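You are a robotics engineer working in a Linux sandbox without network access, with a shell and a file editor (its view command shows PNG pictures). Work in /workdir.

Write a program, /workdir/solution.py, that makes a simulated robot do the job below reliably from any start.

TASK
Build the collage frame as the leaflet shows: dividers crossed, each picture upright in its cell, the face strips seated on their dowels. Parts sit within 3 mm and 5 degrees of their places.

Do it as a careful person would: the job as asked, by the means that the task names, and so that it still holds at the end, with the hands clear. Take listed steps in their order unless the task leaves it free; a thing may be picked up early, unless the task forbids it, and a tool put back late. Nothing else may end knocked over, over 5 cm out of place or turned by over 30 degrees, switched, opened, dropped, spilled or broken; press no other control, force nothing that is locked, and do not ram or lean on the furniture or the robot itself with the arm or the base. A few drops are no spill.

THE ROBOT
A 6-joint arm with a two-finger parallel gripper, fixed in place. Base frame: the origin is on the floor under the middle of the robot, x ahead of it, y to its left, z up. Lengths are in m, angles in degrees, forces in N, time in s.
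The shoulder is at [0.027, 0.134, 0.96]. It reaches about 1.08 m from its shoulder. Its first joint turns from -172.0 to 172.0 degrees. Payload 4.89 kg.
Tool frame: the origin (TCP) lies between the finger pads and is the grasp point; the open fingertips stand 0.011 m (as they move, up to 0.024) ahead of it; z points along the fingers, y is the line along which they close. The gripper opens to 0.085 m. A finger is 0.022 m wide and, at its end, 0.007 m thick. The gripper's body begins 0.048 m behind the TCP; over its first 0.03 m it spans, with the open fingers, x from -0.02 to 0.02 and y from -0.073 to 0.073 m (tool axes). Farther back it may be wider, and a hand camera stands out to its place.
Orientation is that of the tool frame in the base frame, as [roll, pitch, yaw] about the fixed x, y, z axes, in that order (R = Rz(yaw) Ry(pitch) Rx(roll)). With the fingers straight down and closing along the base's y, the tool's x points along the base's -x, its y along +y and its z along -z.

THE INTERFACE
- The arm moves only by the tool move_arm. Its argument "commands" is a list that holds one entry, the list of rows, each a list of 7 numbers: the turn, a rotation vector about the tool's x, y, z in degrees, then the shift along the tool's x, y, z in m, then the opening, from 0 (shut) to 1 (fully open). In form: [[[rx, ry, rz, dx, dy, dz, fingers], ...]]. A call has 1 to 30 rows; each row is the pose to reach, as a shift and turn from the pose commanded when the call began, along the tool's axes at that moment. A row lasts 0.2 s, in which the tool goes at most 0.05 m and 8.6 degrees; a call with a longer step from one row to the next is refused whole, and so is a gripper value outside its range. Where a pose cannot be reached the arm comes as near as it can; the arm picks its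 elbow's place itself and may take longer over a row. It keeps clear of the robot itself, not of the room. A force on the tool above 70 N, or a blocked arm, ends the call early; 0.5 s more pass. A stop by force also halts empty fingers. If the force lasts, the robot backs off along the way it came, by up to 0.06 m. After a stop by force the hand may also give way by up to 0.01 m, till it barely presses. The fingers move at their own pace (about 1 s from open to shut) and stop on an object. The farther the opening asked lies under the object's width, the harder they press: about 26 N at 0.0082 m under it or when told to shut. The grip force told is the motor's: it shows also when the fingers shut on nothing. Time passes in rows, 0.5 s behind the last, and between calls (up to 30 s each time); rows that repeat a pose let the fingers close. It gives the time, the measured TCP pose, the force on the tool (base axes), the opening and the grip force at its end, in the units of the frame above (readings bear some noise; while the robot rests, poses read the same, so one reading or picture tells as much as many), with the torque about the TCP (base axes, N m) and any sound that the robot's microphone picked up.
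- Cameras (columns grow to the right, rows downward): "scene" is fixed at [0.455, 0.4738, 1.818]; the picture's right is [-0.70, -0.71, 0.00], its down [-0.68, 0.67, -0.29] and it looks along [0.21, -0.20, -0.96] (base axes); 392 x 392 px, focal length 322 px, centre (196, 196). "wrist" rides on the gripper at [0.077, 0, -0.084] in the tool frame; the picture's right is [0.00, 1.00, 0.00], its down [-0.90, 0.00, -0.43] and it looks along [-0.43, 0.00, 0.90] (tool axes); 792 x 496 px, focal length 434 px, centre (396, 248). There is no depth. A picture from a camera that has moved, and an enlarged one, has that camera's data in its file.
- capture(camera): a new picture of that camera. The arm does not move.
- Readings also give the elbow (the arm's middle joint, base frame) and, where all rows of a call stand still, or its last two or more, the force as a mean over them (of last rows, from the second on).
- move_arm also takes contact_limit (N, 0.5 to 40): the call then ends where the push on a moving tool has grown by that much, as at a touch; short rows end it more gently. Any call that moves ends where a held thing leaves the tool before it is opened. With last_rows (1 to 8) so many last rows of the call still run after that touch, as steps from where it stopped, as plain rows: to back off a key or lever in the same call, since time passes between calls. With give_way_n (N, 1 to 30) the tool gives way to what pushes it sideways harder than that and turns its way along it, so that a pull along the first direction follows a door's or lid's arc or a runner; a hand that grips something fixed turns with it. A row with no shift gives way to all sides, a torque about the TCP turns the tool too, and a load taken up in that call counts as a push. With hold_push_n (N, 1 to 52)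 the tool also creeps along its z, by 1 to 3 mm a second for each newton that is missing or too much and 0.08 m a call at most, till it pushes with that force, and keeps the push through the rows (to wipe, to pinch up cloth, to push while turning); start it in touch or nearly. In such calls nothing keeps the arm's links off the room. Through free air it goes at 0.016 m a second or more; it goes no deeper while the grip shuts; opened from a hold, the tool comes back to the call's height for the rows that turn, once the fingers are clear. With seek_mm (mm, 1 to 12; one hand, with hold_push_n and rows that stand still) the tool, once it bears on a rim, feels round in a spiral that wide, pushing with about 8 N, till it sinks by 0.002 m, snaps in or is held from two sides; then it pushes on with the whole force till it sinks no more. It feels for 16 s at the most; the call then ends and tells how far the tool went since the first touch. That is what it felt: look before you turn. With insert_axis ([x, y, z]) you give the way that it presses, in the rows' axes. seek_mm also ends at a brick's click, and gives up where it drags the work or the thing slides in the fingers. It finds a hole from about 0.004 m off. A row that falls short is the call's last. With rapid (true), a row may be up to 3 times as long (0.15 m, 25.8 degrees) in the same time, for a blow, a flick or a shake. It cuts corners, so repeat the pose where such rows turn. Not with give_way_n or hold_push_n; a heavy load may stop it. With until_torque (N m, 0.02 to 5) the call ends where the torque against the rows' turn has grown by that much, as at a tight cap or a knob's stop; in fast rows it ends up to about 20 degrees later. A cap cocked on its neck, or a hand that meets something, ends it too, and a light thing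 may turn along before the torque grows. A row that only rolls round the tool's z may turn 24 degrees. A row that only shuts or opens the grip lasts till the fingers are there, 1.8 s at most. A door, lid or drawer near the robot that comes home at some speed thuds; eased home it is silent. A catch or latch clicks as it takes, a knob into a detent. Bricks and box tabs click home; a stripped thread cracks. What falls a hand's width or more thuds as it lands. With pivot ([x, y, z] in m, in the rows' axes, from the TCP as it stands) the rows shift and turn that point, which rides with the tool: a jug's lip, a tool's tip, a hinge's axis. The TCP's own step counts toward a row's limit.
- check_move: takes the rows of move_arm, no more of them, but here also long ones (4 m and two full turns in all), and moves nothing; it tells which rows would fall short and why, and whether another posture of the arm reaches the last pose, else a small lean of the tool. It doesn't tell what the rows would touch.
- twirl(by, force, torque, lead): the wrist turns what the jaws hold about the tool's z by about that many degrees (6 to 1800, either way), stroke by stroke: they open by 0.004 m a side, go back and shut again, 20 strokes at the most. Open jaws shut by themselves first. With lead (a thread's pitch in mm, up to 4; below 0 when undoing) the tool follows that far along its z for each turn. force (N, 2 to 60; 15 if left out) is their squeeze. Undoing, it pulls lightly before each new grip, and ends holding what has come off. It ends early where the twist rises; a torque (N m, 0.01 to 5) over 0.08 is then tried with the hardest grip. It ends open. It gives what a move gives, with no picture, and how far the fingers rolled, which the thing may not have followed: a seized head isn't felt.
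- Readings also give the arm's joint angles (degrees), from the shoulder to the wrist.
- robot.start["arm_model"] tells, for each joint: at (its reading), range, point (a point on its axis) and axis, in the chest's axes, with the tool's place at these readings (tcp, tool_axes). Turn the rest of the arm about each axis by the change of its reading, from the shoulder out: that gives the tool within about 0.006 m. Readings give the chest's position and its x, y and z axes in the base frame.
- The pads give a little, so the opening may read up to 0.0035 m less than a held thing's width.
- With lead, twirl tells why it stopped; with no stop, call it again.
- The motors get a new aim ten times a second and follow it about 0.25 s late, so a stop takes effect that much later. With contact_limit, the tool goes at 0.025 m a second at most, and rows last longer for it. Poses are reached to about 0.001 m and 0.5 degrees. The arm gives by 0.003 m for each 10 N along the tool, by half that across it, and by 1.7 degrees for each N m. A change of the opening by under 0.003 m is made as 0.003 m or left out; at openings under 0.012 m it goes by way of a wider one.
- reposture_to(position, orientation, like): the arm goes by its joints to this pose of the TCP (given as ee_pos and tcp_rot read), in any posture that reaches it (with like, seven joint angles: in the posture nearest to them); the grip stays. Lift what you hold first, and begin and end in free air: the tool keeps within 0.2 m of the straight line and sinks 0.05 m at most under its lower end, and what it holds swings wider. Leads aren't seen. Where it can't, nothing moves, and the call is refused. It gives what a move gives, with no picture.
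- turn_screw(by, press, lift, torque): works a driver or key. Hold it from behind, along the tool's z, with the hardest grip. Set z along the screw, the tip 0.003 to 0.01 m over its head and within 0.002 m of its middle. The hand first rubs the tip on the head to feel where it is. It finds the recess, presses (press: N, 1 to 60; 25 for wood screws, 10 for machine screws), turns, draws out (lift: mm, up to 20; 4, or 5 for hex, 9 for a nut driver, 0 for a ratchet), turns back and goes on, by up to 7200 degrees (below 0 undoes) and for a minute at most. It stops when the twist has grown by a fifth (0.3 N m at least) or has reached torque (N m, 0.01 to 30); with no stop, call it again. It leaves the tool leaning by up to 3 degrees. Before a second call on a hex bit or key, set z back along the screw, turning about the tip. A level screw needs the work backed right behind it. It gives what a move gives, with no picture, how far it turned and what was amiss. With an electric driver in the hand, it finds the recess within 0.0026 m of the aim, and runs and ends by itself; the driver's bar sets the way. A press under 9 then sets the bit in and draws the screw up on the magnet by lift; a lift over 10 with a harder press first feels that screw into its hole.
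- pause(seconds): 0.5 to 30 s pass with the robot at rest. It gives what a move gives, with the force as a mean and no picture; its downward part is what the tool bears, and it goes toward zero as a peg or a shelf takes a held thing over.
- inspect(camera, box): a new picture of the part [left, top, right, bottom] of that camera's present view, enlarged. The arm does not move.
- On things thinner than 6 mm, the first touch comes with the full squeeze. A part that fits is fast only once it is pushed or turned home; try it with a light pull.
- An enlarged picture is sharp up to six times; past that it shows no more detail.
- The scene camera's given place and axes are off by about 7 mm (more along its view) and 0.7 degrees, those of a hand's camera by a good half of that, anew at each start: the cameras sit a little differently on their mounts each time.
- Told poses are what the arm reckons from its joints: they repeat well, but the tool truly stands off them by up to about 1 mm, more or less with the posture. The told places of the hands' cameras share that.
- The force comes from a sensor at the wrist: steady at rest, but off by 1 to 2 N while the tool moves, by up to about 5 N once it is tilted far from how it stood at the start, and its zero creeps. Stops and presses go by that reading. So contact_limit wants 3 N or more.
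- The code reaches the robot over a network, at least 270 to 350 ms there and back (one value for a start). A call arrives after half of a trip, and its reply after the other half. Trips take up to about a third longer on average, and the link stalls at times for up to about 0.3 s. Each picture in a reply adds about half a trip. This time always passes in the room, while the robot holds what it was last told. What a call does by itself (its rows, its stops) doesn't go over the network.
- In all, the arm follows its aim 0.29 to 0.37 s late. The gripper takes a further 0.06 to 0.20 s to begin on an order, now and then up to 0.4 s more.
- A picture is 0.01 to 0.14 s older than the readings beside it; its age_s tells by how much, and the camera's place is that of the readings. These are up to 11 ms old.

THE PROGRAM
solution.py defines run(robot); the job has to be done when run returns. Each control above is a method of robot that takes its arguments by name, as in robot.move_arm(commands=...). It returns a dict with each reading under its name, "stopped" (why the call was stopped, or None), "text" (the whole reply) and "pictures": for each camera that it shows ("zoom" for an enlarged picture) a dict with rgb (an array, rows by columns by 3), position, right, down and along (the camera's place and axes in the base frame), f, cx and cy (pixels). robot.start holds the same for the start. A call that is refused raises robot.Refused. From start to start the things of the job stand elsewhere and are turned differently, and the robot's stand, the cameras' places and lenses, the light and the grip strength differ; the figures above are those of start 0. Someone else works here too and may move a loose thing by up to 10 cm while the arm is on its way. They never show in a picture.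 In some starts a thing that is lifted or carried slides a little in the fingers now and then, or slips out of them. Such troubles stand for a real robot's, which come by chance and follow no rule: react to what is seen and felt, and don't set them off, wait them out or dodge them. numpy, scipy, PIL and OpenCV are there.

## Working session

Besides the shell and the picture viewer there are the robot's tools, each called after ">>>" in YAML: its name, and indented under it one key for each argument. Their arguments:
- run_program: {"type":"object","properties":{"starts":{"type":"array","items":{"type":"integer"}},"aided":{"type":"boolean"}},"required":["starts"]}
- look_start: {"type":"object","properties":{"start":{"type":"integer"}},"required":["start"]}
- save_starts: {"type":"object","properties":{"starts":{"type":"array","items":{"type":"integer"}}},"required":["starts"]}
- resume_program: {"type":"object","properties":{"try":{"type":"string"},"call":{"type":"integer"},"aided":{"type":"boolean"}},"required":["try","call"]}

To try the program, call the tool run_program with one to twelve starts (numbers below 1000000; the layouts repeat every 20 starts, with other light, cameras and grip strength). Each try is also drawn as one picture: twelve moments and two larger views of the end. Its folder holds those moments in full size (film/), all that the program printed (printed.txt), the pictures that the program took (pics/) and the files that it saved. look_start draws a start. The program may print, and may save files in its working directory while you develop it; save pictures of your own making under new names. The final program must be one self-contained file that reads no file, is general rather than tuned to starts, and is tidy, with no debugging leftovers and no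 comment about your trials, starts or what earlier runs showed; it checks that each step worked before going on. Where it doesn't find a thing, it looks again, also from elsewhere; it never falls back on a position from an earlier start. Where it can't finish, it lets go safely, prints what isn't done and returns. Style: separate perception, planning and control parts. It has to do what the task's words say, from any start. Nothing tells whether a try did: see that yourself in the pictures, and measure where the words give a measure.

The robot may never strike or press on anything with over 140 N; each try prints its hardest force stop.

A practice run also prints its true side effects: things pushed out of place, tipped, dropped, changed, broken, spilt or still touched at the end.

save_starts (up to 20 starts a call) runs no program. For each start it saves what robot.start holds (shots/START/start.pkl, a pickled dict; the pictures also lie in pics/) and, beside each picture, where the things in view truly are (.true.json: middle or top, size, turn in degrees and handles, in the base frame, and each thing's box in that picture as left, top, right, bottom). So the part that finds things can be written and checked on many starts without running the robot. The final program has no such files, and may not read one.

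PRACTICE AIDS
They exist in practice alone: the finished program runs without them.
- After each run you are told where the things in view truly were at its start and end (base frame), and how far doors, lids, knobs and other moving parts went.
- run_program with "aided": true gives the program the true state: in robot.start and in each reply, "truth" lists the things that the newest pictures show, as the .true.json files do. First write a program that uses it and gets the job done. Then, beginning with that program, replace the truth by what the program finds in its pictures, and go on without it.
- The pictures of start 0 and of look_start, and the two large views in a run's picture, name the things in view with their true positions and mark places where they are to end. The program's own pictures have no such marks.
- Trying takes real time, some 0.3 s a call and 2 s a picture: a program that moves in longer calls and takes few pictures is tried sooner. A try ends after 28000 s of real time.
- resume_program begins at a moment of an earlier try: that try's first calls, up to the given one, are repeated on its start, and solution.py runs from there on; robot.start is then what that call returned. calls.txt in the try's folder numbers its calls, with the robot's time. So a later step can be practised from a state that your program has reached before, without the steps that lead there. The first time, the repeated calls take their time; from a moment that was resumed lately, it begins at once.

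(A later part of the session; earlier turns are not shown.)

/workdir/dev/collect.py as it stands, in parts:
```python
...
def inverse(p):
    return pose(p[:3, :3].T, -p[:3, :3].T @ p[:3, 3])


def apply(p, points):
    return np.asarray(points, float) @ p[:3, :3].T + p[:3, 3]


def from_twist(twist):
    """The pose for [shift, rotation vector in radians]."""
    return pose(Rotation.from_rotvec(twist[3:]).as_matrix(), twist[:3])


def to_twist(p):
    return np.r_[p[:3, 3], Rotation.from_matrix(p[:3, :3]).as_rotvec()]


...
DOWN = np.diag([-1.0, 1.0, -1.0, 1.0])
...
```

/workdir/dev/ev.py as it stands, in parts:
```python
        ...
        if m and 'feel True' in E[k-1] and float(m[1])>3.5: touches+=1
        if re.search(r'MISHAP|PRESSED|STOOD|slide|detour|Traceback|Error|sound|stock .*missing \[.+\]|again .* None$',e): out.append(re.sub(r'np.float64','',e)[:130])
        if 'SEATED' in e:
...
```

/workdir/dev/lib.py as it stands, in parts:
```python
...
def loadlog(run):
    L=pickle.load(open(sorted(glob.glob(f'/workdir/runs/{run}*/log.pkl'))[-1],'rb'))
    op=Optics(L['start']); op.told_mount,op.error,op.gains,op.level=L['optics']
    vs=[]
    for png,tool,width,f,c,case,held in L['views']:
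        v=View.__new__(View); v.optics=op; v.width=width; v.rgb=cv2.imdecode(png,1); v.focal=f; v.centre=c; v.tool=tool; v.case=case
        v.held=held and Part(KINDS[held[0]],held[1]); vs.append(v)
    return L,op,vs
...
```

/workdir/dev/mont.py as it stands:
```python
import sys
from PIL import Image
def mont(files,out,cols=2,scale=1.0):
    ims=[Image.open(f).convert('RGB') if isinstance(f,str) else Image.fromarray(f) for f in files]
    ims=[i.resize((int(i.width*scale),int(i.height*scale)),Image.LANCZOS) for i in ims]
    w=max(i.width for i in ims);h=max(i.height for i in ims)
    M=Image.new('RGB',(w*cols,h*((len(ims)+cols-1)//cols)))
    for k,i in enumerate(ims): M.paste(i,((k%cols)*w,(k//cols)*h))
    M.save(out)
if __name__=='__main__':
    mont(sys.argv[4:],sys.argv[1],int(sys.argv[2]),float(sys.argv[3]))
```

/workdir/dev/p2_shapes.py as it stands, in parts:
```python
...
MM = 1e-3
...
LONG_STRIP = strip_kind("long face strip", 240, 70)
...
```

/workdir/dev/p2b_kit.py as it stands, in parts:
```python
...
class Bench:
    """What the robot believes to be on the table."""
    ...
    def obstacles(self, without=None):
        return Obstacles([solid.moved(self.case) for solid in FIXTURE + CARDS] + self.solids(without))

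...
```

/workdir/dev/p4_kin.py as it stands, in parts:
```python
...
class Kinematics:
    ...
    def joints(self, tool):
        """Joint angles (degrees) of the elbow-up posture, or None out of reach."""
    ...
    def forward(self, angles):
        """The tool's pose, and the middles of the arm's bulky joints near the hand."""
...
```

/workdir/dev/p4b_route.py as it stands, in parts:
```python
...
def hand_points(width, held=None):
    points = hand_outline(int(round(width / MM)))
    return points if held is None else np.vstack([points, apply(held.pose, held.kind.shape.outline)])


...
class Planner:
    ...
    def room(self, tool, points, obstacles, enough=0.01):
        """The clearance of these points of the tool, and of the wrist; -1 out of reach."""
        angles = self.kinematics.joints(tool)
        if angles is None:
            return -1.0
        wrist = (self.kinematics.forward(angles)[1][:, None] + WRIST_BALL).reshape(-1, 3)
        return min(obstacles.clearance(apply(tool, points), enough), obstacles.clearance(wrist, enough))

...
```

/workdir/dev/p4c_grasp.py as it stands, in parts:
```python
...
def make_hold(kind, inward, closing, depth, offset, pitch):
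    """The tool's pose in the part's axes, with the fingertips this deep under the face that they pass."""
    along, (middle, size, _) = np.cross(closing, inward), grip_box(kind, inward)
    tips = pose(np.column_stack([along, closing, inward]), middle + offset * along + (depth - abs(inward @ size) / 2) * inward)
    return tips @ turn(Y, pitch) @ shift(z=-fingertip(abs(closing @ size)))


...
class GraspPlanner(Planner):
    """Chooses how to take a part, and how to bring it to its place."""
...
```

View /workdir/tmp/a.png

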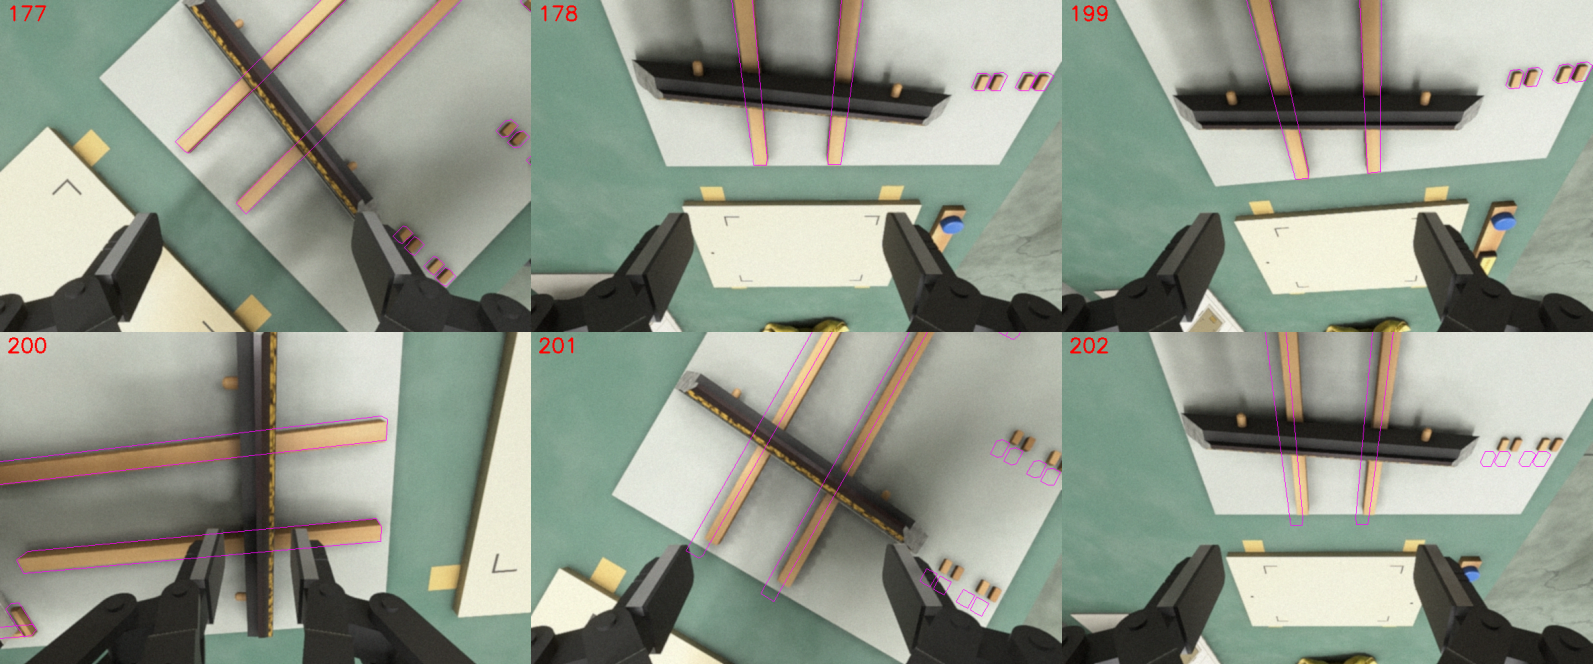

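```bash
cd /workdir && cat > tmp/x.py <<'E'
exec(open('/workdir/dev/lib.py').read())
for run,y in (('021_start11',308),('021_start3',380)):
    L,op,V=loadlog(run); b=Bench(L['case']); pl=GraspPlanner(L['start'],op,b)
    for p in b.places: p.filled=True
    spot=b.case@from_twist(np.r_[0,y*MM,5.12*MM,np.radians([0,37.42,176.07])])
    for hold in (make_hold(LONG_STRIP,-Y,Z,.02,0,0),make_hold(LONG_STRIP,-Y,-Z,.02,0,0)):
        t=spot@hold; q=pl.kinematics.joints(t); print(run,np.r_[to_twist(hold@inverse(DOWN))[:3]*1e3,np.degrees(to_twist(hold@inverse(DOWN))[3:])].round(0),q)
        if q is None: continue
        print((apply(inverse(b.case),pl.kinematics.forward(q)[1])*1e3).round(0).tolist())
        for w in (.018,.026):
            P=apply(inverse(b.case)@t,hand_points(w)); print('  lowest',(P[P[:,2].argmin()]*1e3).round(1),'tcp',((inverse(b.case)@t)[:3,3]*1e3).round(0),'room',pl.room(t,hand_points(w),b.obstacles()))
E
python3 tmp/x.py; awk '{n=substr($1,2)+0} n>=615&&n<=690' runs/021_start3/events.txt | sed 's/TRUE //; s/  */ /g; s/np.float64//' | cut -c1-165; awk '{n=substr($1,2)+0} n>=278&&n<=305' runs/021_start12/events.txt | sed 's/TRUE //; s/  */ /g; s/np.float64//' | cut -c1-165
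```

```text
021_start11 [  0.  19.   0.   0. 127. 127.] [ 12.9049  63.3434  80.1286 169.919   27.0447  29.1096]
[[-58.0, -81.0, 67.0], [-87.0, 49.0, 67.0], [0.0, 69.0, 112.0], [0.0, 133.0, 83.0]]
  lowest [ 13.5 202.6 -18.5] tcp [  0. 290.  13.] room -0.007057460149836103
  lowest [ 13.5 251.  -18.8] tcp [  0. 290.  13.] room -0.007057460149836103
021_start11 [  0.  19.   0. -90.  -0.  -0.] [  12.9049   63.3434   80.1286  169.919    27.0447 -150.8904]
[[-58.0, -81.0, 67.0], [-87.0, 49.0, 67.0], [0.0, 69.0, 112.0], [0.0, 133.0, 83.0]]
  lowest [ 13.5 202.6 -18.5] tcp [  0. 290.  13.] room -0.007057460149836103
  lowest [ 13.5 251.  -18.8] tcp [  0. 290.  13.] room -0.007057460149836103
021_start3 [  0.  19.   0.   0. 127. 127.] [  7.4504  52.5653 105.8946 174.6918  25.0248  17.6708]
[[-78.0, -4.0, 84.0], [-95.0, 129.0, 84.0], [0.0, 141.0, 111.0], [0.0, 205.0, 83.0]]
  lowest [ 13.5 274.6 -18.5] tcp [  0. 362.  13.] room 0.0015390543482288743
  lowest [ 13.5 323.  -18.8] tcp [  0. 362.  13.] room 0.001247677401970293
021_start3 [  0.  19.   0. -90.  -0.  -0.] [   7.4504   52.5653  105.8946  174.6918   25.0248 -162.3292]
[[-78.0, -4.0, 84.0], [-95.0, 129.0, 84.0], [0.0, 141.0, 111.0], [0.0, 205.0, 83.0]]
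  lowest [ 13.5 274.6 -18.5] tcp [  0. 362.  13.] room 0.0015390543482288743
  lowest [ 13.5 323.  -18.8] tcp [  0. 362.  13.] room 0.001247677401970293
[619 1397s] again long face strip [182, 183] ('long face strip', 0.8, [52.58, 458.38, -14.76, 3.29, 126.78, 124.78], 'd[0.5, -4.3, -0.3] dyaw 0.0 tilt 90/90.9')
[619 1397s] detour ((0.0), [-0.0, 380.0, 5.12, 0.0, 37.42, 176.07])
[619 1397s] PICK long face strip cost 0.0 open 32 [0.0, 19.48, 0.0, 0.0, 127.28, 127.28]
[622 1406s] lying v184 q0.58 [-0.37, 0.53, -0.12, -0.03, 0.12, -0.35]
[623 1410s] feel False [-0.2, 0.1, 0.1] [0.0, 0.3, 0.3]
[627 1422s] feel False [-0.5, 0.2, -0.1] [-1.5, 0.2, 0.2]
[629 1426s] PUT [-0.0, 380.0, 5.12, 0.0, 37.42, 176.07]
[634 1442s] again long face strip [185, 186] None
[642 1459s] stock 1 missing []
[646 1473s] again long face strip [191, 192] ('long face strip', 0.97, [0.04, 362.04, -0.1, -0.43, 1.65, -170.91], 'd[0.2, -0.0, -5.7] dyaw -0.0 tilt 0/1.1')
[646 1473s] PICK long face strip cost 0.0 open 44 [34.0, 0.0, 20.29, 0.0, 0.0, 180.0]
[649 1480s] lying v193 q0.00 [0.0, -0.01, -0.0, -0.0, 0.0, -0.0]
[649 1480s] MISHAP the long face strip has moved
[661 1503s] again long face strip [196, 195, 197, 194] None
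[661 1503s] stock 1 missing []
[666 1519s] again long face strip [198, 199] ('long face strip', 0.87, [-3.54, 279.63, -0.39, -0.38, 1.72, -170.88], 'd[-0.2, 0.4, -5.3] dyaw -0.1 tilt 0/1.2')
[666 1519s] PICK long face strip cost 0.0 open 44 [34.0, 0.0, 20.29, 0.0, 0.0, 180.0]
[669 1526s] lying v200 q0.74 [0.69, 0.17, 0.08, 0.06, 0.03, -0.21]
[671 1532s] feel False [-0.2, 0.1, -0.1] [0.1, 0.4, 0.3]
[674 1536s] held v201 q0.89 [-0.36, 0.08, -1.45, 0.03, 0.18, -0.17] w29.9 at [-4.34, 279.2, 25.45] d[0.7, -0.2, -6.2] dyaw 0.1 tilt 0/1.1
[676 1541s] held v202 q0.78 [-4.37, 0.01, 0.84, -0.03, 3.81, 0.05] w29.9 at [-119.67, 2.31, 35.52] d[0.2, -2.4, -5.7] dyaw 0.1 tilt 3/3.9
[676 1541s] case v202 q0.83 [-0.26, -0.33, 0.02, 0.0, -0.0, -0.01]
[680 1555s] line_up False [1.8, 2.2, 2.6, 0.8]
[681 1559s] feel True [-0.5, 0.2, 10.2] [-1.1, 0.7, 0.2]
[681 1559s] height 12.0
[684 1563s] held v203 q0.78 [0.07, 0.01, 0.14, -0.02, -0.22, 0.04] w29.9 at [-119.82, -0.43, 38.87] d[-0.3, -2.3, -6.1] dyaw -0.3 tilt 0/0.3
[684 1563s] case v203 q0.83 [-0.29, -0.69, 0.49, -0.0, 0.02, -0.04]
[689 1580s] line_up False [3.3, 2.9, 2.7, 1.3, 1.1]
[690 1584s] feel True [-0.2, 0.3, 9.4] [-1.1, 1.0, 0.7]
[690 1584s] height 10.1
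[281 628s] again blue picture [83, 84] ('blue picture', 0.81, [-33.33, -380.14, -10.76, 0.84, -0.71, -89.9], 'd[-0.2, -0.2, 0.0] dyaw -0.0 tilt 0/1.0')
[281 628s] PICK blue picture cost 0.0 open 72 [0.0, 0.0, 21.97, 0.0, 0.0, 90.0]
[284 632s] lying v85 q0.02 [0.01, 0.2, 0.01, 0.0, 0.0, -0.0]
[284 632s] MISHAP the blue picture has moved
[296 653s] again green picture [88, 86, 87] ('green picture', 0.58, [-54.02, -292.73, -11.49, 4.26, 1.58, 111.07], 'd[-0.7, 0.4, 0.8] dyaw 0.0 tilt 0/3.8')
[296 653s] again red picture [86, 89, 88] ('red picture', 0.68, [-157.44, -368.22, -11.16, -0.05, -0.14, 85.57], 'd[-0.2, -0.3, 0.5] dyaw 0.5 tilt 0/0.2')
[296 653s] again pink picture [87, 88, 86] ('pink picture', 0.81, [34.97, -313.27, -10.12, 1.09, -0.73, -175.08], 'd[0.4, 0.1, -0.7] dyaw 0.2 tilt 0/0.9')
[296 653s] again blue picture [89, 87, 88, 86] None
[296 653s] stock 13 missing []
[301 664s] again blue picture [90, 91] ('blue picture', 0.81, [-61.25, -368.52, -10.65, 0.51, -0.91, -90.19], 'd[-0.3, 0.2, -0.1] dyaw 0.3 tilt 0/1.0')
[301 664s] PICK blue picture cost 0.0 open 60 [0.0, 0.0, 24.16, 0.0, 0.0, 0.0]
[304 671s] lying v92 q0.99 [-0.21, 0.05, -0.09, -0.02, -0.01, 0.01]
[305 675s] feel False [-0.2, -0.1, -0.0] [0.4, 0.3, -0.4]
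```

```bash
cd /workdir; wc -l dev/*.py; ls runs | tail -30
```

```text
    41 dev/ba0.py
     5 dev/build.py
   193 dev/collect.py
     9 dev/d_collect.py
    21 dev/d_exp.py
    71 dev/d_log.py
    13 dev/ev.py
    52 dev/fitprof.py
    41 dev/lib.py
    19 dev/mini.py
    11 dev/mont.py
    14 dev/p0_head.py
    76 dev/p1_pose.py
   195 dev/p2_shapes.py
   135 dev/p2b_kit.py
   205 dev/p3a_view.py
   154 dev/p3b_fit.py
   254 dev/p3c_find.py
    64 dev/p3d_track.py
    64 dev/p4_kin.py
    82 dev/p4b_route.py
   207 dev/p4c_grasp.py
    88 dev/p5_arm.py
   108 dev/p6_job.py
   300 dev/p7_build.py
    24 dev/rect.py
    28 dev/t_find.py
    13 dev/t_held.py
    31 dev/t_plan.py
    25 dev/tmp_arm.py
  2543 total
008_start8
008_start9
009_start11
009_start15
010_start0
010_start1
010_start10
010_start12
010_start13
010_start16
010_start18
010_start19
010_start2
010_start3
010_start5
010_start7
011_start7
012_start7
013_start7
014_start7
015_start7
016_start7
017_start7
018_start7
019_start7
020_start7
021_start11
021_start12
021_start16
021_start3
```

```bash
cd /workdir/dev; cat p0_head.py p1_pose.py p2_shapes.py p2b_kit.py p3a_view.py
```

```text
"""Builds the collage frame: crossed dividers, nine picture blocks and four face strips."""

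import itertools
from contextlib import suppress
from dataclasses import dataclass, field, replace
from functools import cached_property, lru_cache

import cv2
import numpy as np
from scipy import ndimage
from scipy.optimize import least_squares
from scipy.spatial import ConvexHull
from scipy.spatial.transform import Rotation

# ======================================================================================
# Poses (4 x 4 matrices)
# ======================================================================================

X, Y, Z = np.eye(3)


def unit(v):
    return v / np.maximum(np.linalg.norm(v, axis=-1, keepdims=True), 1e-12)


def pose(rotation=None, position=(0.0, 0.0, 0.0)):
    result = np.eye(4)
    if rotation is not None:
        result[:3, :3] = rotation
    result[:3, 3] = position
    return result


def shift(x=0.0, y=0.0, z=0.0):
    return pose(position=(x, y, z))


def turn(axis, degrees):
    return pose(Rotation.from_rotvec(np.asarray(axis, float) * np.radians(degrees)).as_matrix())


def inverse(p):
    return pose(p[:3, :3].T, -p[:3, :3].T @ p[:3, 3])


def apply(p, points):
    return np.asarray(points, float) @ p[:3, :3].T + p[:3, 3]


def from_twist(twist):
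    """The pose for [shift, rotation vector in radians]."""
    return pose(Rotation.from_rotvec(twist[3:]).as_matrix(), twist[:3])


def to_twist(p):
    return np.r_[p[:3, 3], Rotation.from_matrix(p[:3, :3]).as_rotvec()]


def gap(a, b):
    """Distance (m) and angle (degrees) between two poses."""
    twist = to_twist(inverse(a) @ b)
    return np.linalg.norm(twist[:3]), np.degrees(np.linalg.norm(twist[3:]))


def blend(a, b, share):
    return a @ from_twist(to_twist(inverse(a) @ b) * share)


def raised(p, height):
    return shift(z=height) @ p


def heading_of(direction):
    return np.degrees(np.arctan2(direction[1], direction[0]))


def lean_of(direction):
    """Degrees between a unit vector and straight up."""
    return np.degrees(np.arccos(np.clip(direction[2], -1.0, 1.0)))


# Fingers down and closing along y; the hand camera is then on the -x side and looks along +x.
DOWN = np.diag([-1.0, 1.0, -1.0, 1.0])


def hand_turn(heading=0.0, pitch=0.0, roll=0.0):
    """Orientation of the tool; a positive pitch swings the fingers along the heading."""
    return turn(Z, heading) @ turn(Y, -pitch) @ turn(X, roll) @ DOWN


# ======================================================================================
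# Shapes: the kit, the bench fixture and the hand, as unions of convex solids
# ======================================================================================

MM = 1e-3


class Solid:
    """A convex body, given by its corners."""

    def __init__(self, corners, planes=None):
        self.corners = np.asarray(corners, float)
        if planes is None:
            planes = ConvexHull(self.corners).equations
            planes = planes[np.unique(np.round(planes, 5) + 0.0, axis=0, return_index=True)[1]]
        self.planes, self.middle = planes, self.corners.mean(0)
        self.radius = np.linalg.norm(self.corners - self.middle, axis=1).max()

    def moved(self, p):
        normals = self.planes[:, :3] @ p[:3, :3].T
        return Solid(apply(p, self.corners), np.column_stack([normals, self.planes[:, 3] - normals @ p[:3, 3]]))

    def edges(self):
        """Each edge as its two ends and the normals of its two faces."""
        on = np.abs(self.corners @ self.planes[:, :3].T + self.planes[:, 3]) < 1e-6
        for i, j in itertools.combinations(range(len(self.corners)), 2):
            faces = np.flatnonzero(on[i] & on[j])
            if len(faces) == 2:
                yield self.corners[i], self.corners[j], self.planes[faces[0], :3], self.planes[faces[1], :3]

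    def span(self, origins, rays, margin=0.0):
        """Where each line origin + t * ray enters and leaves; it misses if that is not in order."""
        rate = rays @ self.planes[:, :3].T
        rate = np.where(np.abs(rate) < 1e-9, 1e-9, rate)
        t = (margin - origins @ self.planes[:, :3].T - self.planes[:, 3]) / rate
        return np.where(rate < 0, t, -np.inf).max(-1), np.where(rate > 0, t, np.inf).min(-1)


def hidden(eye, points, solids, margin=0.0, until=0.998):
    """Which points have one of the solids between them and the eye."""
    result = np.zeros(len(points), bool)
    rays = unit(points - eye)
    for solid in solids if len(points) else ():
        offset = solid.middle - eye
        if offset @ offset - (rays @ offset).max() ** 2 > (solid.radius + 2 * MM) ** 2:
            continue
        enter, leave = solid.span(eye, points - eye, margin)
        result |= (enter < leave) & (enter < until) & (leave > 0)
    return result


class Obstacles:
    """Solids to keep clear of."""

    def __init__(self, solids):
        self.solids = solids
        self.low = np.array([solid.corners.min(0) for solid in solids])
        self.high = np.array([solid.corners.max(0) for solid in solids])

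    def clearance(self, points, enough=0.01):
        """The least distance from any of the points, up to enough; below 0 if one lies inside."""
        low, high, least = self.low - enough, self.high + enough, enough
        for k in np.flatnonzero(np.all((low < points.max(0)) & (high > points.min(0)), 1)):
            near, planes = points[np.all((points > low[k]) & (points < high[k]), 1)], self.solids[k].planes
            if len(near):
                least = min(least, (near @ planes[:, :3].T + planes[:, 3]).max(1).min())
        return least


def box(x, y, z):
    """A box from its ranges in mm."""
    return Solid(np.array(list(itertools.product(x, y, z))) * MM)


def both(value):
    return (-value, value)


class Shape:
    """Solids, with points along their edges (each with its direction and its two face normals)."""

    def __init__(self, solids, edges=None, spacing=3 * MM):
        self.solids = solids
        self.corners = np.vstack([solid.corners for solid in solids])
        rows = []
        for a, b, first, second in edges or [edge for solid in solids for edge in solid.edges()]:
            length = np.linalg.norm(b - a)
            count = max(int(length / spacing), 3 if length > 3.5 * MM else 1)
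            rows += [[a + (b - a) * (k + 1) / (count + 1), unit(b - a), first, second] for k in range(count)]
        self.points, self.tangents, self.first, self.second = np.swapaxes(rows, 0, 1)
        self.outline = np.vstack([self.points, self.corners])

    def at(self, p):
        return [solid.moved(p) for solid in self.solids]


@dataclass(eq=False)
class Kind:
    """A sort of part. Its x runs along its length and its z is up in the finished frame."""

    family: str
    name: str
    size: np.ndarray
    shape: Shape
    marks: np.ndarray = None    # x of the notches or dowels


def divider_kind(name, length, notch, notch_side):
    """Two notches of half its height open to the top (+1) or to the bottom (-1)."""
    stops = [-length / 2, -notch - 2.4, -notch + 2.4, notch - 2.4, notch + 2.4, length / 2]
    solids = [box(both(length / 2), both(2), (0, -7 * notch_side))]
    solids += [box(stops[k:k + 2], both(2), (0, 7 * notch_side)) for k in (0, 2, 4)]
    kind = Kind("divider", name, np.array([length, 4, 14]) * MM, Shape(solids), np.array(both(notch)) * MM)
    kind.notch_side = notch_side
    return kind


# A face strip's section in mm, within its pale bevels; +y is its thin inner lip, and its dowels hang from z = -9.
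STRIP_BODY = [(-14.5, -9), (9, -9), (9, 6), (6.5, 7.5), (3.5, 8.3), (-11.5, 8.8), (-14.1, 8.2), (-14.5, 7)]
STRIP_LIP = [(9, -1.6), (14.8, -1.6), (14.8, 2.1), (9, 6)]
BEAD, DOWEL_Y, DOWEL_LENGTH = (7.8, 7.2), -3.0, 9.0


def strip_kind(name, length, dowel):
    solids = [Solid([np.array([end * (length / 2 - 15.6 - y), y, z]) * MM for y, z in section for end in both(1)])
              for section in (STRIP_BODY, STRIP_LIP)]
    edges = [edge for solid in solids for edge in solid.edges()]
    solids += [box((x - 2.7, x + 2.7), (DOWEL_Y - 2.7, DOWEL_Y + 2.7), (-9 - DOWEL_LENGTH, -9)) for x in both(dowel)]
    return Kind("strip", name, np.array([length, 30, 18]) * MM, Shape(solids, edges), np.array(both(dowel)) * MM)


SLOT_X, SLOT_Y = 24.67, 30.67
LONG_DIVIDER = divider_kind("long divider", 189, SLOT_Y, +1)
SHORT_DIVIDER = divider_kind("short divider", 153, SLOT_X, -1)
LONG_STRIP = strip_kind("long face strip", 240, 70)
SHORT_STRIP = strip_kind("short face strip", 204, 52)
BLOCK = Kind("block", "picture", np.array([56, 44, 18]) * MM, Shape([box(both(27.75), both(21.75), both(8.85))]))

# The case's own axes: the origin is level with its rim, x follows its red arrow, y is to the left.
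FLOOR, MAT, TABLE, RAIL_TOP = -14 * MM, -20 * MM, -29 * MM, -9 * MM
HOLES = np.array([(x, y, 0) for a, b in ((90, 70), (52, 108)) for x in both(a) for y in both(b)]) * MM
ARROW = np.array([0.048, 0.0, FLOOR])


def case_shape():
    """The rim's top is outlined: its border, the opening with its slots, and the dowel holes."""
    def slotted(half, across, slot):
        steps = [(-half, 0)] + [p for s in both(slot) for p in ((s - 2.4, 0), (s - 2.4, 5), (s + 2.4, 5), (s + 2.4, 0))]
        return np.array([(across + depth, along) for along, depth in steps])

    ends, sides = slotted(90, 72, SLOT_Y), slotted(72, 90, SLOT_X) @ [[0, 1], [-1, 0]]
    circle = 3.25 * np.array([(np.cos(a), np.sin(a)) for a in np.arange(12) * np.pi / 6])
    loops = [np.array([(102, 120), (102, -120), (-102, -120), (-102, 120)]), np.vstack([ends, sides, -ends, -sides])]
    edges = []
    for loop in loops + [hole[:2] / MM + circle for hole in HOLES]:
        corners = np.column_stack([loop, np.zeros(len(loop))]) * MM
        edges += [(a, b, Z, np.cross(Z, unit(b - a))) for a, b in zip(corners, np.roll(corners, -1, 0))]
    solids = [box(both(102), both(120), (-20, -14))]
    solids += [box((s * 72, s * 102), both(120), (-14, 0)) for s in both(1)]
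    solids += [box(both(72), (s * 90, s * 120), (-14, 0)) for s in both(1)]
    return Shape(solids, edges, spacing=5 * MM)


CASE = case_shape()

FULL_OPENING = 0.085
FINGER_THICKNESS = 0.007


def fingertip(width):
    """How far the fingertips stand ahead of the TCP; they swing forward as they close."""
    return np.sqrt(0.05715 ** 2 - (width / 2 - 0.0055) ** 2) - 0.03256


def finger_solids(width):
    """Pads, their backing and the links of both fingers, in the tool's axes."""
    h, t = width / 2 / MM, fingertip(width) / MM
    knuckle_y, knuckle_z = np.interp(h, [0, 15, 42.5], [56, 60, 63]), np.interp(h, [0, 15, 42.5], [-66, -73, -87])
    outlines = [(11, [(h, t), (h + 7, t), (h + 7, t - 38), (h, t - 38)]),
                (7, [(h + 7, t - 6), (h + 11.5, t - 6), (h + 13.5, t - 12), (h + 13.5, t - 42), (h + 7, t - 42)]),
                (13.5, [(h, t - 38), (h + 13, t - 38), (h + 32, t - 47), (knuckle_y + 6, knuckle_z + 3),
                        (knuckle_y + 3, knuckle_z - 6), (h, t - 55)]),
                (19.5, [(h, t - 48), (h + 13, t - 52), (20, -80), (6, -80)])]
    return [Solid([np.array([x, side * y, z]) * MM for y, z in outline for x in both(depth)])
            for depth, outline in outlines for side in both(1)]


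PALM = [Solid([np.array([x, side * y, z]) * MM for y, z in ((20, -50), (43, -82), (38, -105))
               for side in both(1) for x in both(15)]),
        Solid([np.array([40 * np.cos(a), 40 * np.sin(a), z]) * MM
               for a in np.arange(12) * np.pi / 6 for z in (-104, -190)]),
        box((61, 95), both(18), (-120, -85)),
        box((-66, -30), both(19), (-124, -84))]


@dataclass(frozen=True)
class Picture:
    """A picture block: the hue of its ground and sides, and the skyline that parts ground from sky."""

    name: str
    hue: float
    skyline: tuple


MOUNTAINS = ((-26, -3), (-14, 14), (0, -1), (9, 7), (26, -6))
HILLS = ((-26, -9), (-14, -9.5), (10, -6), (26, -8.5))
SEA = ((-26, -5.5), (26, -5.5))

# The leaflet's last panel, row by row from the arrow's side and from left to right.
LEAFLET = [[Picture("blue", 222, MOUNTAINS), Picture("orange", 21, HILLS), Picture("green", 122, HILLS)],
           [Picture("yellow", 48, HILLS), Picture("red", 2, SEA), Picture("teal", 185, SEA)],
           [Picture("purple", 261, MOUNTAINS), Picture("brown", 23, MOUNTAINS), Picture("pink", 335, HILLS)]]
PICTURES = [picture for row in LEAFLET for picture in row]


@dataclass(eq=False)
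class Part:
    kind: Kind
    pose: np.ndarray
    picture: Picture = None
    merit: float = 1.0      # how well it fitted the pictures when it was found

    @property
    def name(self):
        return f"{self.picture.name} picture" if self.picture else self.kind.name

    @property
    def solids(self):
        return self.kind.shape.at(self.pose)


@dataclass(eq=False)
class Place:
    """Where a part belongs, in the case's axes."""

    step: int
    kind: Kind
    seat: np.ndarray
    picture: Picture = None
    filled: bool = False

    @property
    def name(self):
        return Part(self.kind, self.seat, self.picture).name

    def takes(self, part):
        return part.kind is self.kind and part.picture is self.picture


def leaflet_places():
    """All places, in the order of the leaflet's steps."""
    places = [Place(2, LONG_DIVIDER, shift(x * MM, 0, FLOOR + 7 * MM) @ turn(Z, -90)) for x in (SLOT_X, -SLOT_X)]
    places += [Place(3, SHORT_DIVIDER, shift(0, y * MM, FLOOR + 7 * MM)) for y in both(SLOT_Y)]
    pitch_x, pitch_y = (SLOT_X + 2 + 72) / 2 * MM, (SLOT_Y + 2 + 90) / 2 * MM
    for r, row in enumerate(LEAFLET):
        places += [Place(4 + r, BLOCK, shift((1 - r) * pitch_x, (1 - c) * pitch_y, FLOOR + 9 * MM) @ turn(Z, -90), picture)
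                   for c, picture in enumerate(row)]
    for kind, reach, heading in ((LONG_STRIP, 87, 90), (LONG_STRIP, 87, -90), (SHORT_STRIP, 105, 0), (SHORT_STRIP, 105, 180)):
        places.append(Place(7, kind, turn(Z, heading) @ shift(0, -reach * MM, 9 * MM)))
    return places


RAIL_X, RAIL_Y = 35, (160, 420)
TABLE_FRONT = -245 * MM


def fixture_solids():
    """The table, the mat with its rails, holders and corner stops, and what lies beside it, in the case's axes."""
    solids = [box((-200, 130), both(430), (-40, -20)), box((-135, 130), (490, 680), (-40, -17)),
              box((-198, -168), (495, 665), (-40, -5)), box((TABLE_FRONT / MM, 600), (-900, 1200), (-200, -29))]
    solids += [box((x - 6, x + 6), RAIL_Y, (-20, -9)) for x in both(RAIL_X)]
    holders = [(x, y) for x in (-140, -180) for y in both(62)] + [(x, y) for x in (-150, -185) for y in (218, 342)]
    solids += [box((x + s * 3, x + s * 10), (y - 6, y + 6), (-20, -14)) for x, y in holders for s in both(1)]
    for a, b in itertools.product(both(1), both(1)):
        solids += [box((a * 103, a * 110), (b * 95, b * 128), (-20, -14)),
                   box((a * 78, a * 110), (b * 121, b * 128), (-20, -14))]
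    return solids


FIXTURE = fixture_solids()
BENCH_X, BENCH_Y = (-0.25, 0.25), (-0.60, 0.66)


def leaning_card(foot, y):
    return Solid(np.array([(x, side, z) for side in y for x, z in ((foot, -29), (foot + 150, 240), (600, 240), (600, -29))]) * MM)


# The room that the leaflet, and the card beside it, may take up behind the mat.
CARDS = [leaning_card(140, (-250, 310)), leaning_card(170, (520, 1000))]


@dataclass
class Bench:
    """What the robot believes to be on the table."""

    case: np.ndarray
    places: list = field(default_factory=leaflet_places)
    loose: list = field(default_factory=list)

    def target(self, place):
        return self.case @ place.seat

    def built(self):
        return [Part(place.kind, self.target(place), place.picture) for place in self.places if place.filled]

    def parts(self, without=None):
        return [part for part in self.loose if part is not without] + self.built()

    def solids(self, without=None):
        """Everything that stands high enough to hide a part."""
        return CASE.at(self.case) + [solid for part in self.parts(without) for solid in part.solids]

    def supports(self, without=None):
        return Obstacles([solid.moved(self.case) for solid in FIXTURE] + self.solids(without))

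    def obstacles(self, without=None):
        return Obstacles([solid.moved(self.case) for solid in FIXTURE + CARDS] + self.solids(without))

    def missing(self):
        """The open places for which no loose part is known."""
        spare, places = list(self.loose), []
        for place in self.places:
            part = next((part for part in spare if place.takes(part)), None)
            if part and not place.filled:
                spare.remove(part)
            elif not place.filled:
                places.append(place)
        return places


# ======================================================================================
# Perception: pictures and the hand camera's calibration
# ======================================================================================

def told_camera(picture):
    axes = np.column_stack([picture["right"], picture["down"], picture["along"]])
    return pose(Rotation.from_matrix(axes).as_matrix(), picture["position"])


def told_tool(reading):
    return pose(Rotation.from_euler("xyz", reading["tcp_rot"], degrees=True).as_matrix(), reading["ee_pos"])


class Optics:
    """What is known of the hand camera: its seat on the tool and its colour cast."""

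    def __init__(self, start):
        self.told_mount = inverse(told_tool(start)) @ told_camera(start["pictures"]["wrist"])
        self.error = np.eye(4)
        self.gains = np.ones(3)
        self.level = 0.0

    @property
    def mount(self):
        return self.told_mount @ self.error


def sample(image, pixels):
    """Bilinear look-up at an array of (column, row) pairs."""
    flat = np.clip(pixels, -1e4, 1e4).reshape(-1, 2).astype(np.float32)
    grid = np.resize(flat, (len(flat) // 512 + 1, 512, 2))
    values = cv2.remap(image, grid[..., 0], grid[..., 1], cv2.INTER_LINEAR, borderMode=cv2.BORDER_REPLICATE)
    return values.reshape(-1, *image.shape[2:])[:len(flat)].reshape(*pixels.shape[:-1], *image.shape[2:])


def ramp(values, low, high):
    return np.clip((values - low) / (high - low), 0.0, 1.0)


def closed(image, size):
    """The image with dark things narrower than size filled in by their surroundings."""
    kernel = cv2.getStructuringElement(cv2.MORPH_RECT, (int(size) | 1, int(size) | 1))
    return cv2.morphologyEx(image, cv2.MORPH_CLOSE, kernel)


class View:
    """One picture of the hand camera."""

    def __init__(self, picture, optics, tool, width):
        self.optics, self.tool, self.width, self.rgb = optics, tool, width, picture["rgb"]
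        self.focal, self.centre = picture["f"], np.array([picture["cx"], picture["cy"]]) - 0.5

    @property
    def camera(self):
        return self.tool @ self.optics.mount

    @property
    def eye(self):
        return self.camera[:3, 3]

    def project(self, points):
        local = apply(inverse(self.camera), points)
        return self.centre + self.focal * local[..., :2] / np.maximum(local[..., 2:], 0.01)

    def onto_level(self, pixels, height):
        """Where the rays through these pixels meet a level plane."""
        local = (np.asarray(pixels, float) - self.centre) / self.focal
        rays = np.concatenate([local, np.ones_like(local[..., :1])], -1) @ self.camera[:3, :3].T
        return self.eye + rays * (height - self.eye[2]) / np.minimum(rays[..., 2:], -0.05)

    def scale(self, point):
        """Pixels to the metre at this point."""
        return self.focal / max(apply(inverse(self.camera), point)[2], 0.05)

    def silhouette(self, solids, grow=0):
        mask = np.zeros(self.rgb.shape[:2], np.uint8)
        for solid in solids:
            corners = np.round(np.clip(self.project(solid.corners), -1e4, 1e4) * 8).astype(np.int32)
            cv2.fillConvexPoly(mask, cv2.convexHull(corners), 1, shift=3)
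        return cv2.dilate(mask, np.ones((2 * grow + 1, 2 * grow + 1), np.uint8)) if grow else mask

    @cached_property
    def clear(self):
        """1 where the room is seen, 0 on the fingers and the picture's border."""
        fingers = [solid.moved(self.tool) for solid in finger_solids(self.width)]
        mask = 1 - self.silhouette(fingers, grow=7)
        mask[:3], mask[-3:], mask[:, :3], mask[:, -3:] = 0, 0, 0, 0
        return mask.astype(np.float32)

    def shows(self, points):
        return sample(self.clear, self.project(points)) > 0.99

    @cached_property
    def colour(self):
        return cv2.GaussianBlur(self.rgb.astype(np.float32), (0, 0), 0.7) * self.optics.gains.astype(np.float32)

    @cached_property
    def brightness(self):
        """The green channel, lifted so that the green table counts as light as the mat."""
        red, green, blue = np.moveaxis(self.colour, -1, 0)
        return green + 1.8 * np.clip(green - red, 0, None) + 0.5 * np.clip(red - green - 10, 0, None)

    @cached_property
    def greenness(self):
        """About 0.1 on the table's top, in light or shade, and 0 on greys and browns."""
        red, green, _ = np.moveaxis(cv2.GaussianBlur(self.colour, (0, 0), 0.6), -1, 0)
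        return np.clip((green - red) / (green + red + 25), -0.01, 0.15)

    @cached_property
    def darkness(self):
        """1 on the dark dividers and strips, 0 on what they lie on."""
        size = 0.06 * self.focal / max(self.eye[2] - self.optics.level, 0.08)
        ground = cv2.blur(closed(cv2.medianBlur(self.brightness, 5), size), (15, 15))
        red, green, blue = np.moveaxis(self.colour, -1, 0)
        tint = np.maximum.reduce([1.6 * (green - red), red - blue, blue - red]) / (self.colour.max(-1) + 15)
        return ramp(self.brightness / np.minimum(ground, 215), 0.74, 0.54) * ramp(tint, 0.4, 0.22)

    @cached_property
    def gold(self):
        """How much a pixel looks like a strip's gilt bead or like bare wood."""
        red, green, blue = np.moveaxis(self.colour, -1, 0)
        return ramp((np.minimum(red, 1.5 * green) - blue) / (red + 25), 0.15, 0.4)

    @cached_property
    def vivid(self):
        """1 on the picture blocks' colours, 0 on greys and on the green of the table."""
        hue, saturation, value = np.moveaxis(cv2.cvtColor(self.colour / 255, cv2.COLOR_RGB2HSV), -1, 0)
        table = ramp(np.abs(hue - 152), 24, 16) * ramp(saturation, 0.62, 0.5)
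        return ramp(saturation, 0.16, 0.3) * ramp(value, 0.1, 0.18) * (1 - table)

    def dark_spots(self, radius):
        """Middles of the round dark spots of about this radius (pixels)."""
        grey = cv2.GaussianBlur(self.rgb[..., 1].astype(np.float32), (0, 0), 0.7)
        ratio = grey / np.maximum(closed(grey, 3.5 * radius + 3), 1)
        count, labels, stats, _ = cv2.connectedComponentsWithStats((ratio < 0.68).astype(np.uint8))
        spots = []
        for k in range(1, count):
            left, top, wide, high, area = stats[k]
            disc = np.pi * radius ** 2
            if not (0.3 * disc < area < 2.6 * disc and area > 0.62 * wide * high and 0.45 < wide / high < 2.2):
                continue
            window = np.s_[max(top - 2, 0):top + high + 2, max(left - 2, 0):left + wide + 2]
            weight = ramp(ratio[window], 0.85, 0.6) * ndimage.binary_dilation(labels[window] == k, iterations=2)
            row, column = ndimage.center_of_mass(weight)
            if self.clear[window].all():
                spots.append((window[1].start + column, window[0].start + row))
        return np.reshape(spots, (-1, 2))


def find_case(view, level):
    """The case's rough pose from its pattern of holes and its red arrow, or None."""
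    spots = view.dark_spots(3.2 * MM * view.scale(view.onto_level(view.centre, level)))
    places = view.onto_level(spots, level)[:, :2] @ [1, 1j]
    pattern = HOLES[:, :2] @ [1, 1j]
    best, most = None, 5.5
    for (a, b), (i, j) in itertools.product(itertools.permutations(places, 2), ((0, 1), (2, 3), (4, 5), (6, 7))):
        twist = (b - a) / (pattern[j] - pattern[i])
        if abs(abs(twist) - 1) > 0.1:
            continue
        middle = a - twist * pattern[i]
        misses = np.abs((middle + twist * pattern)[:, None] - places).min(1)
        votes = np.sum(np.clip(1.2 - misses / 0.015, 0, 1))
        if votes > most:
            position = view.eye + (np.array([middle.real, middle.imag, level]) - view.eye) / abs(twist)
            case = shift(*position) @ turn(Z, np.degrees(np.angle(twist)))
            around = ARROW + np.array([(x, y, 0) for x in range(-8, 9, 2) for y in range(-8, 9, 2)]) * MM
            red, green, _ = sample(view.rgb, view.project(apply(case, around))).astype(float).T
            if np.mean(red > 1.5 * green) > 0.12:
                best, most = case, votes
    return best


def calibrate(optics, views, case):
    """Adjusts the camera's seat and the case's pose together, on the holes seen from several sides.

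    Returns the case's pose, or None if the views do not agree."""
    spots = [view.dark_spots(3.2 * MM * view.scale(case[:3, 3])) for view in views]
    latitude = np.array([8 * MM] * 3 + [0.02] * 3 + [0.03] * 3 + [0.002, 0.002, 0.1])

    def seen_at(x):
        optics.error = from_twist(x[:6] * latitude[:6])
        return [view.project(apply(case @ from_twist(x[6:] * latitude[6:]), HOLES)) for view in views]

    def misfit(x, pairs):
        pixels = seen_at(x)
        return np.r_[np.ravel([pixels[v][h] - spot for v, h, spot in pairs]) / 0.4, x]

    x = np.zeros(12)
    for reach in (26, 10, 3):
        pairs = [(v, h, found[np.linalg.norm(found - pixel, axis=1).argmin()])
                 for v, (found, pixels) in enumerate(zip(spots, seen_at(x))) for h, pixel in enumerate(pixels)
                 if len(found) and np.linalg.norm(found - pixel, axis=1).min() < reach]
        if len(pairs) < 4 * len(views):
            return None
        x = least_squares(misfit, x, args=(pairs,), loss="soft_l1").x
    if np.median(np.abs(misfit(x, pairs)[:-12])) > 2.0:
        return None
    case = case @ from_twist(x[6:] * latitude[6:])
    patch = apply(case, [(a * MM, b * MM, FLOOR) for a in range(-60, 31, 10) for b in range(-80, 81, 10)])
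    white = np.vstack([sample(view.rgb, view.project(patch))[view.shows(patch)] for view in views]).astype(float)
    white = white[white.max(1) <= max(np.percentile(white.max(1), 25), 235)]
    optics.gains, optics.level = np.median(white[:, 1:2] / white, 0), case[2, 3] + MAT
    return case
```

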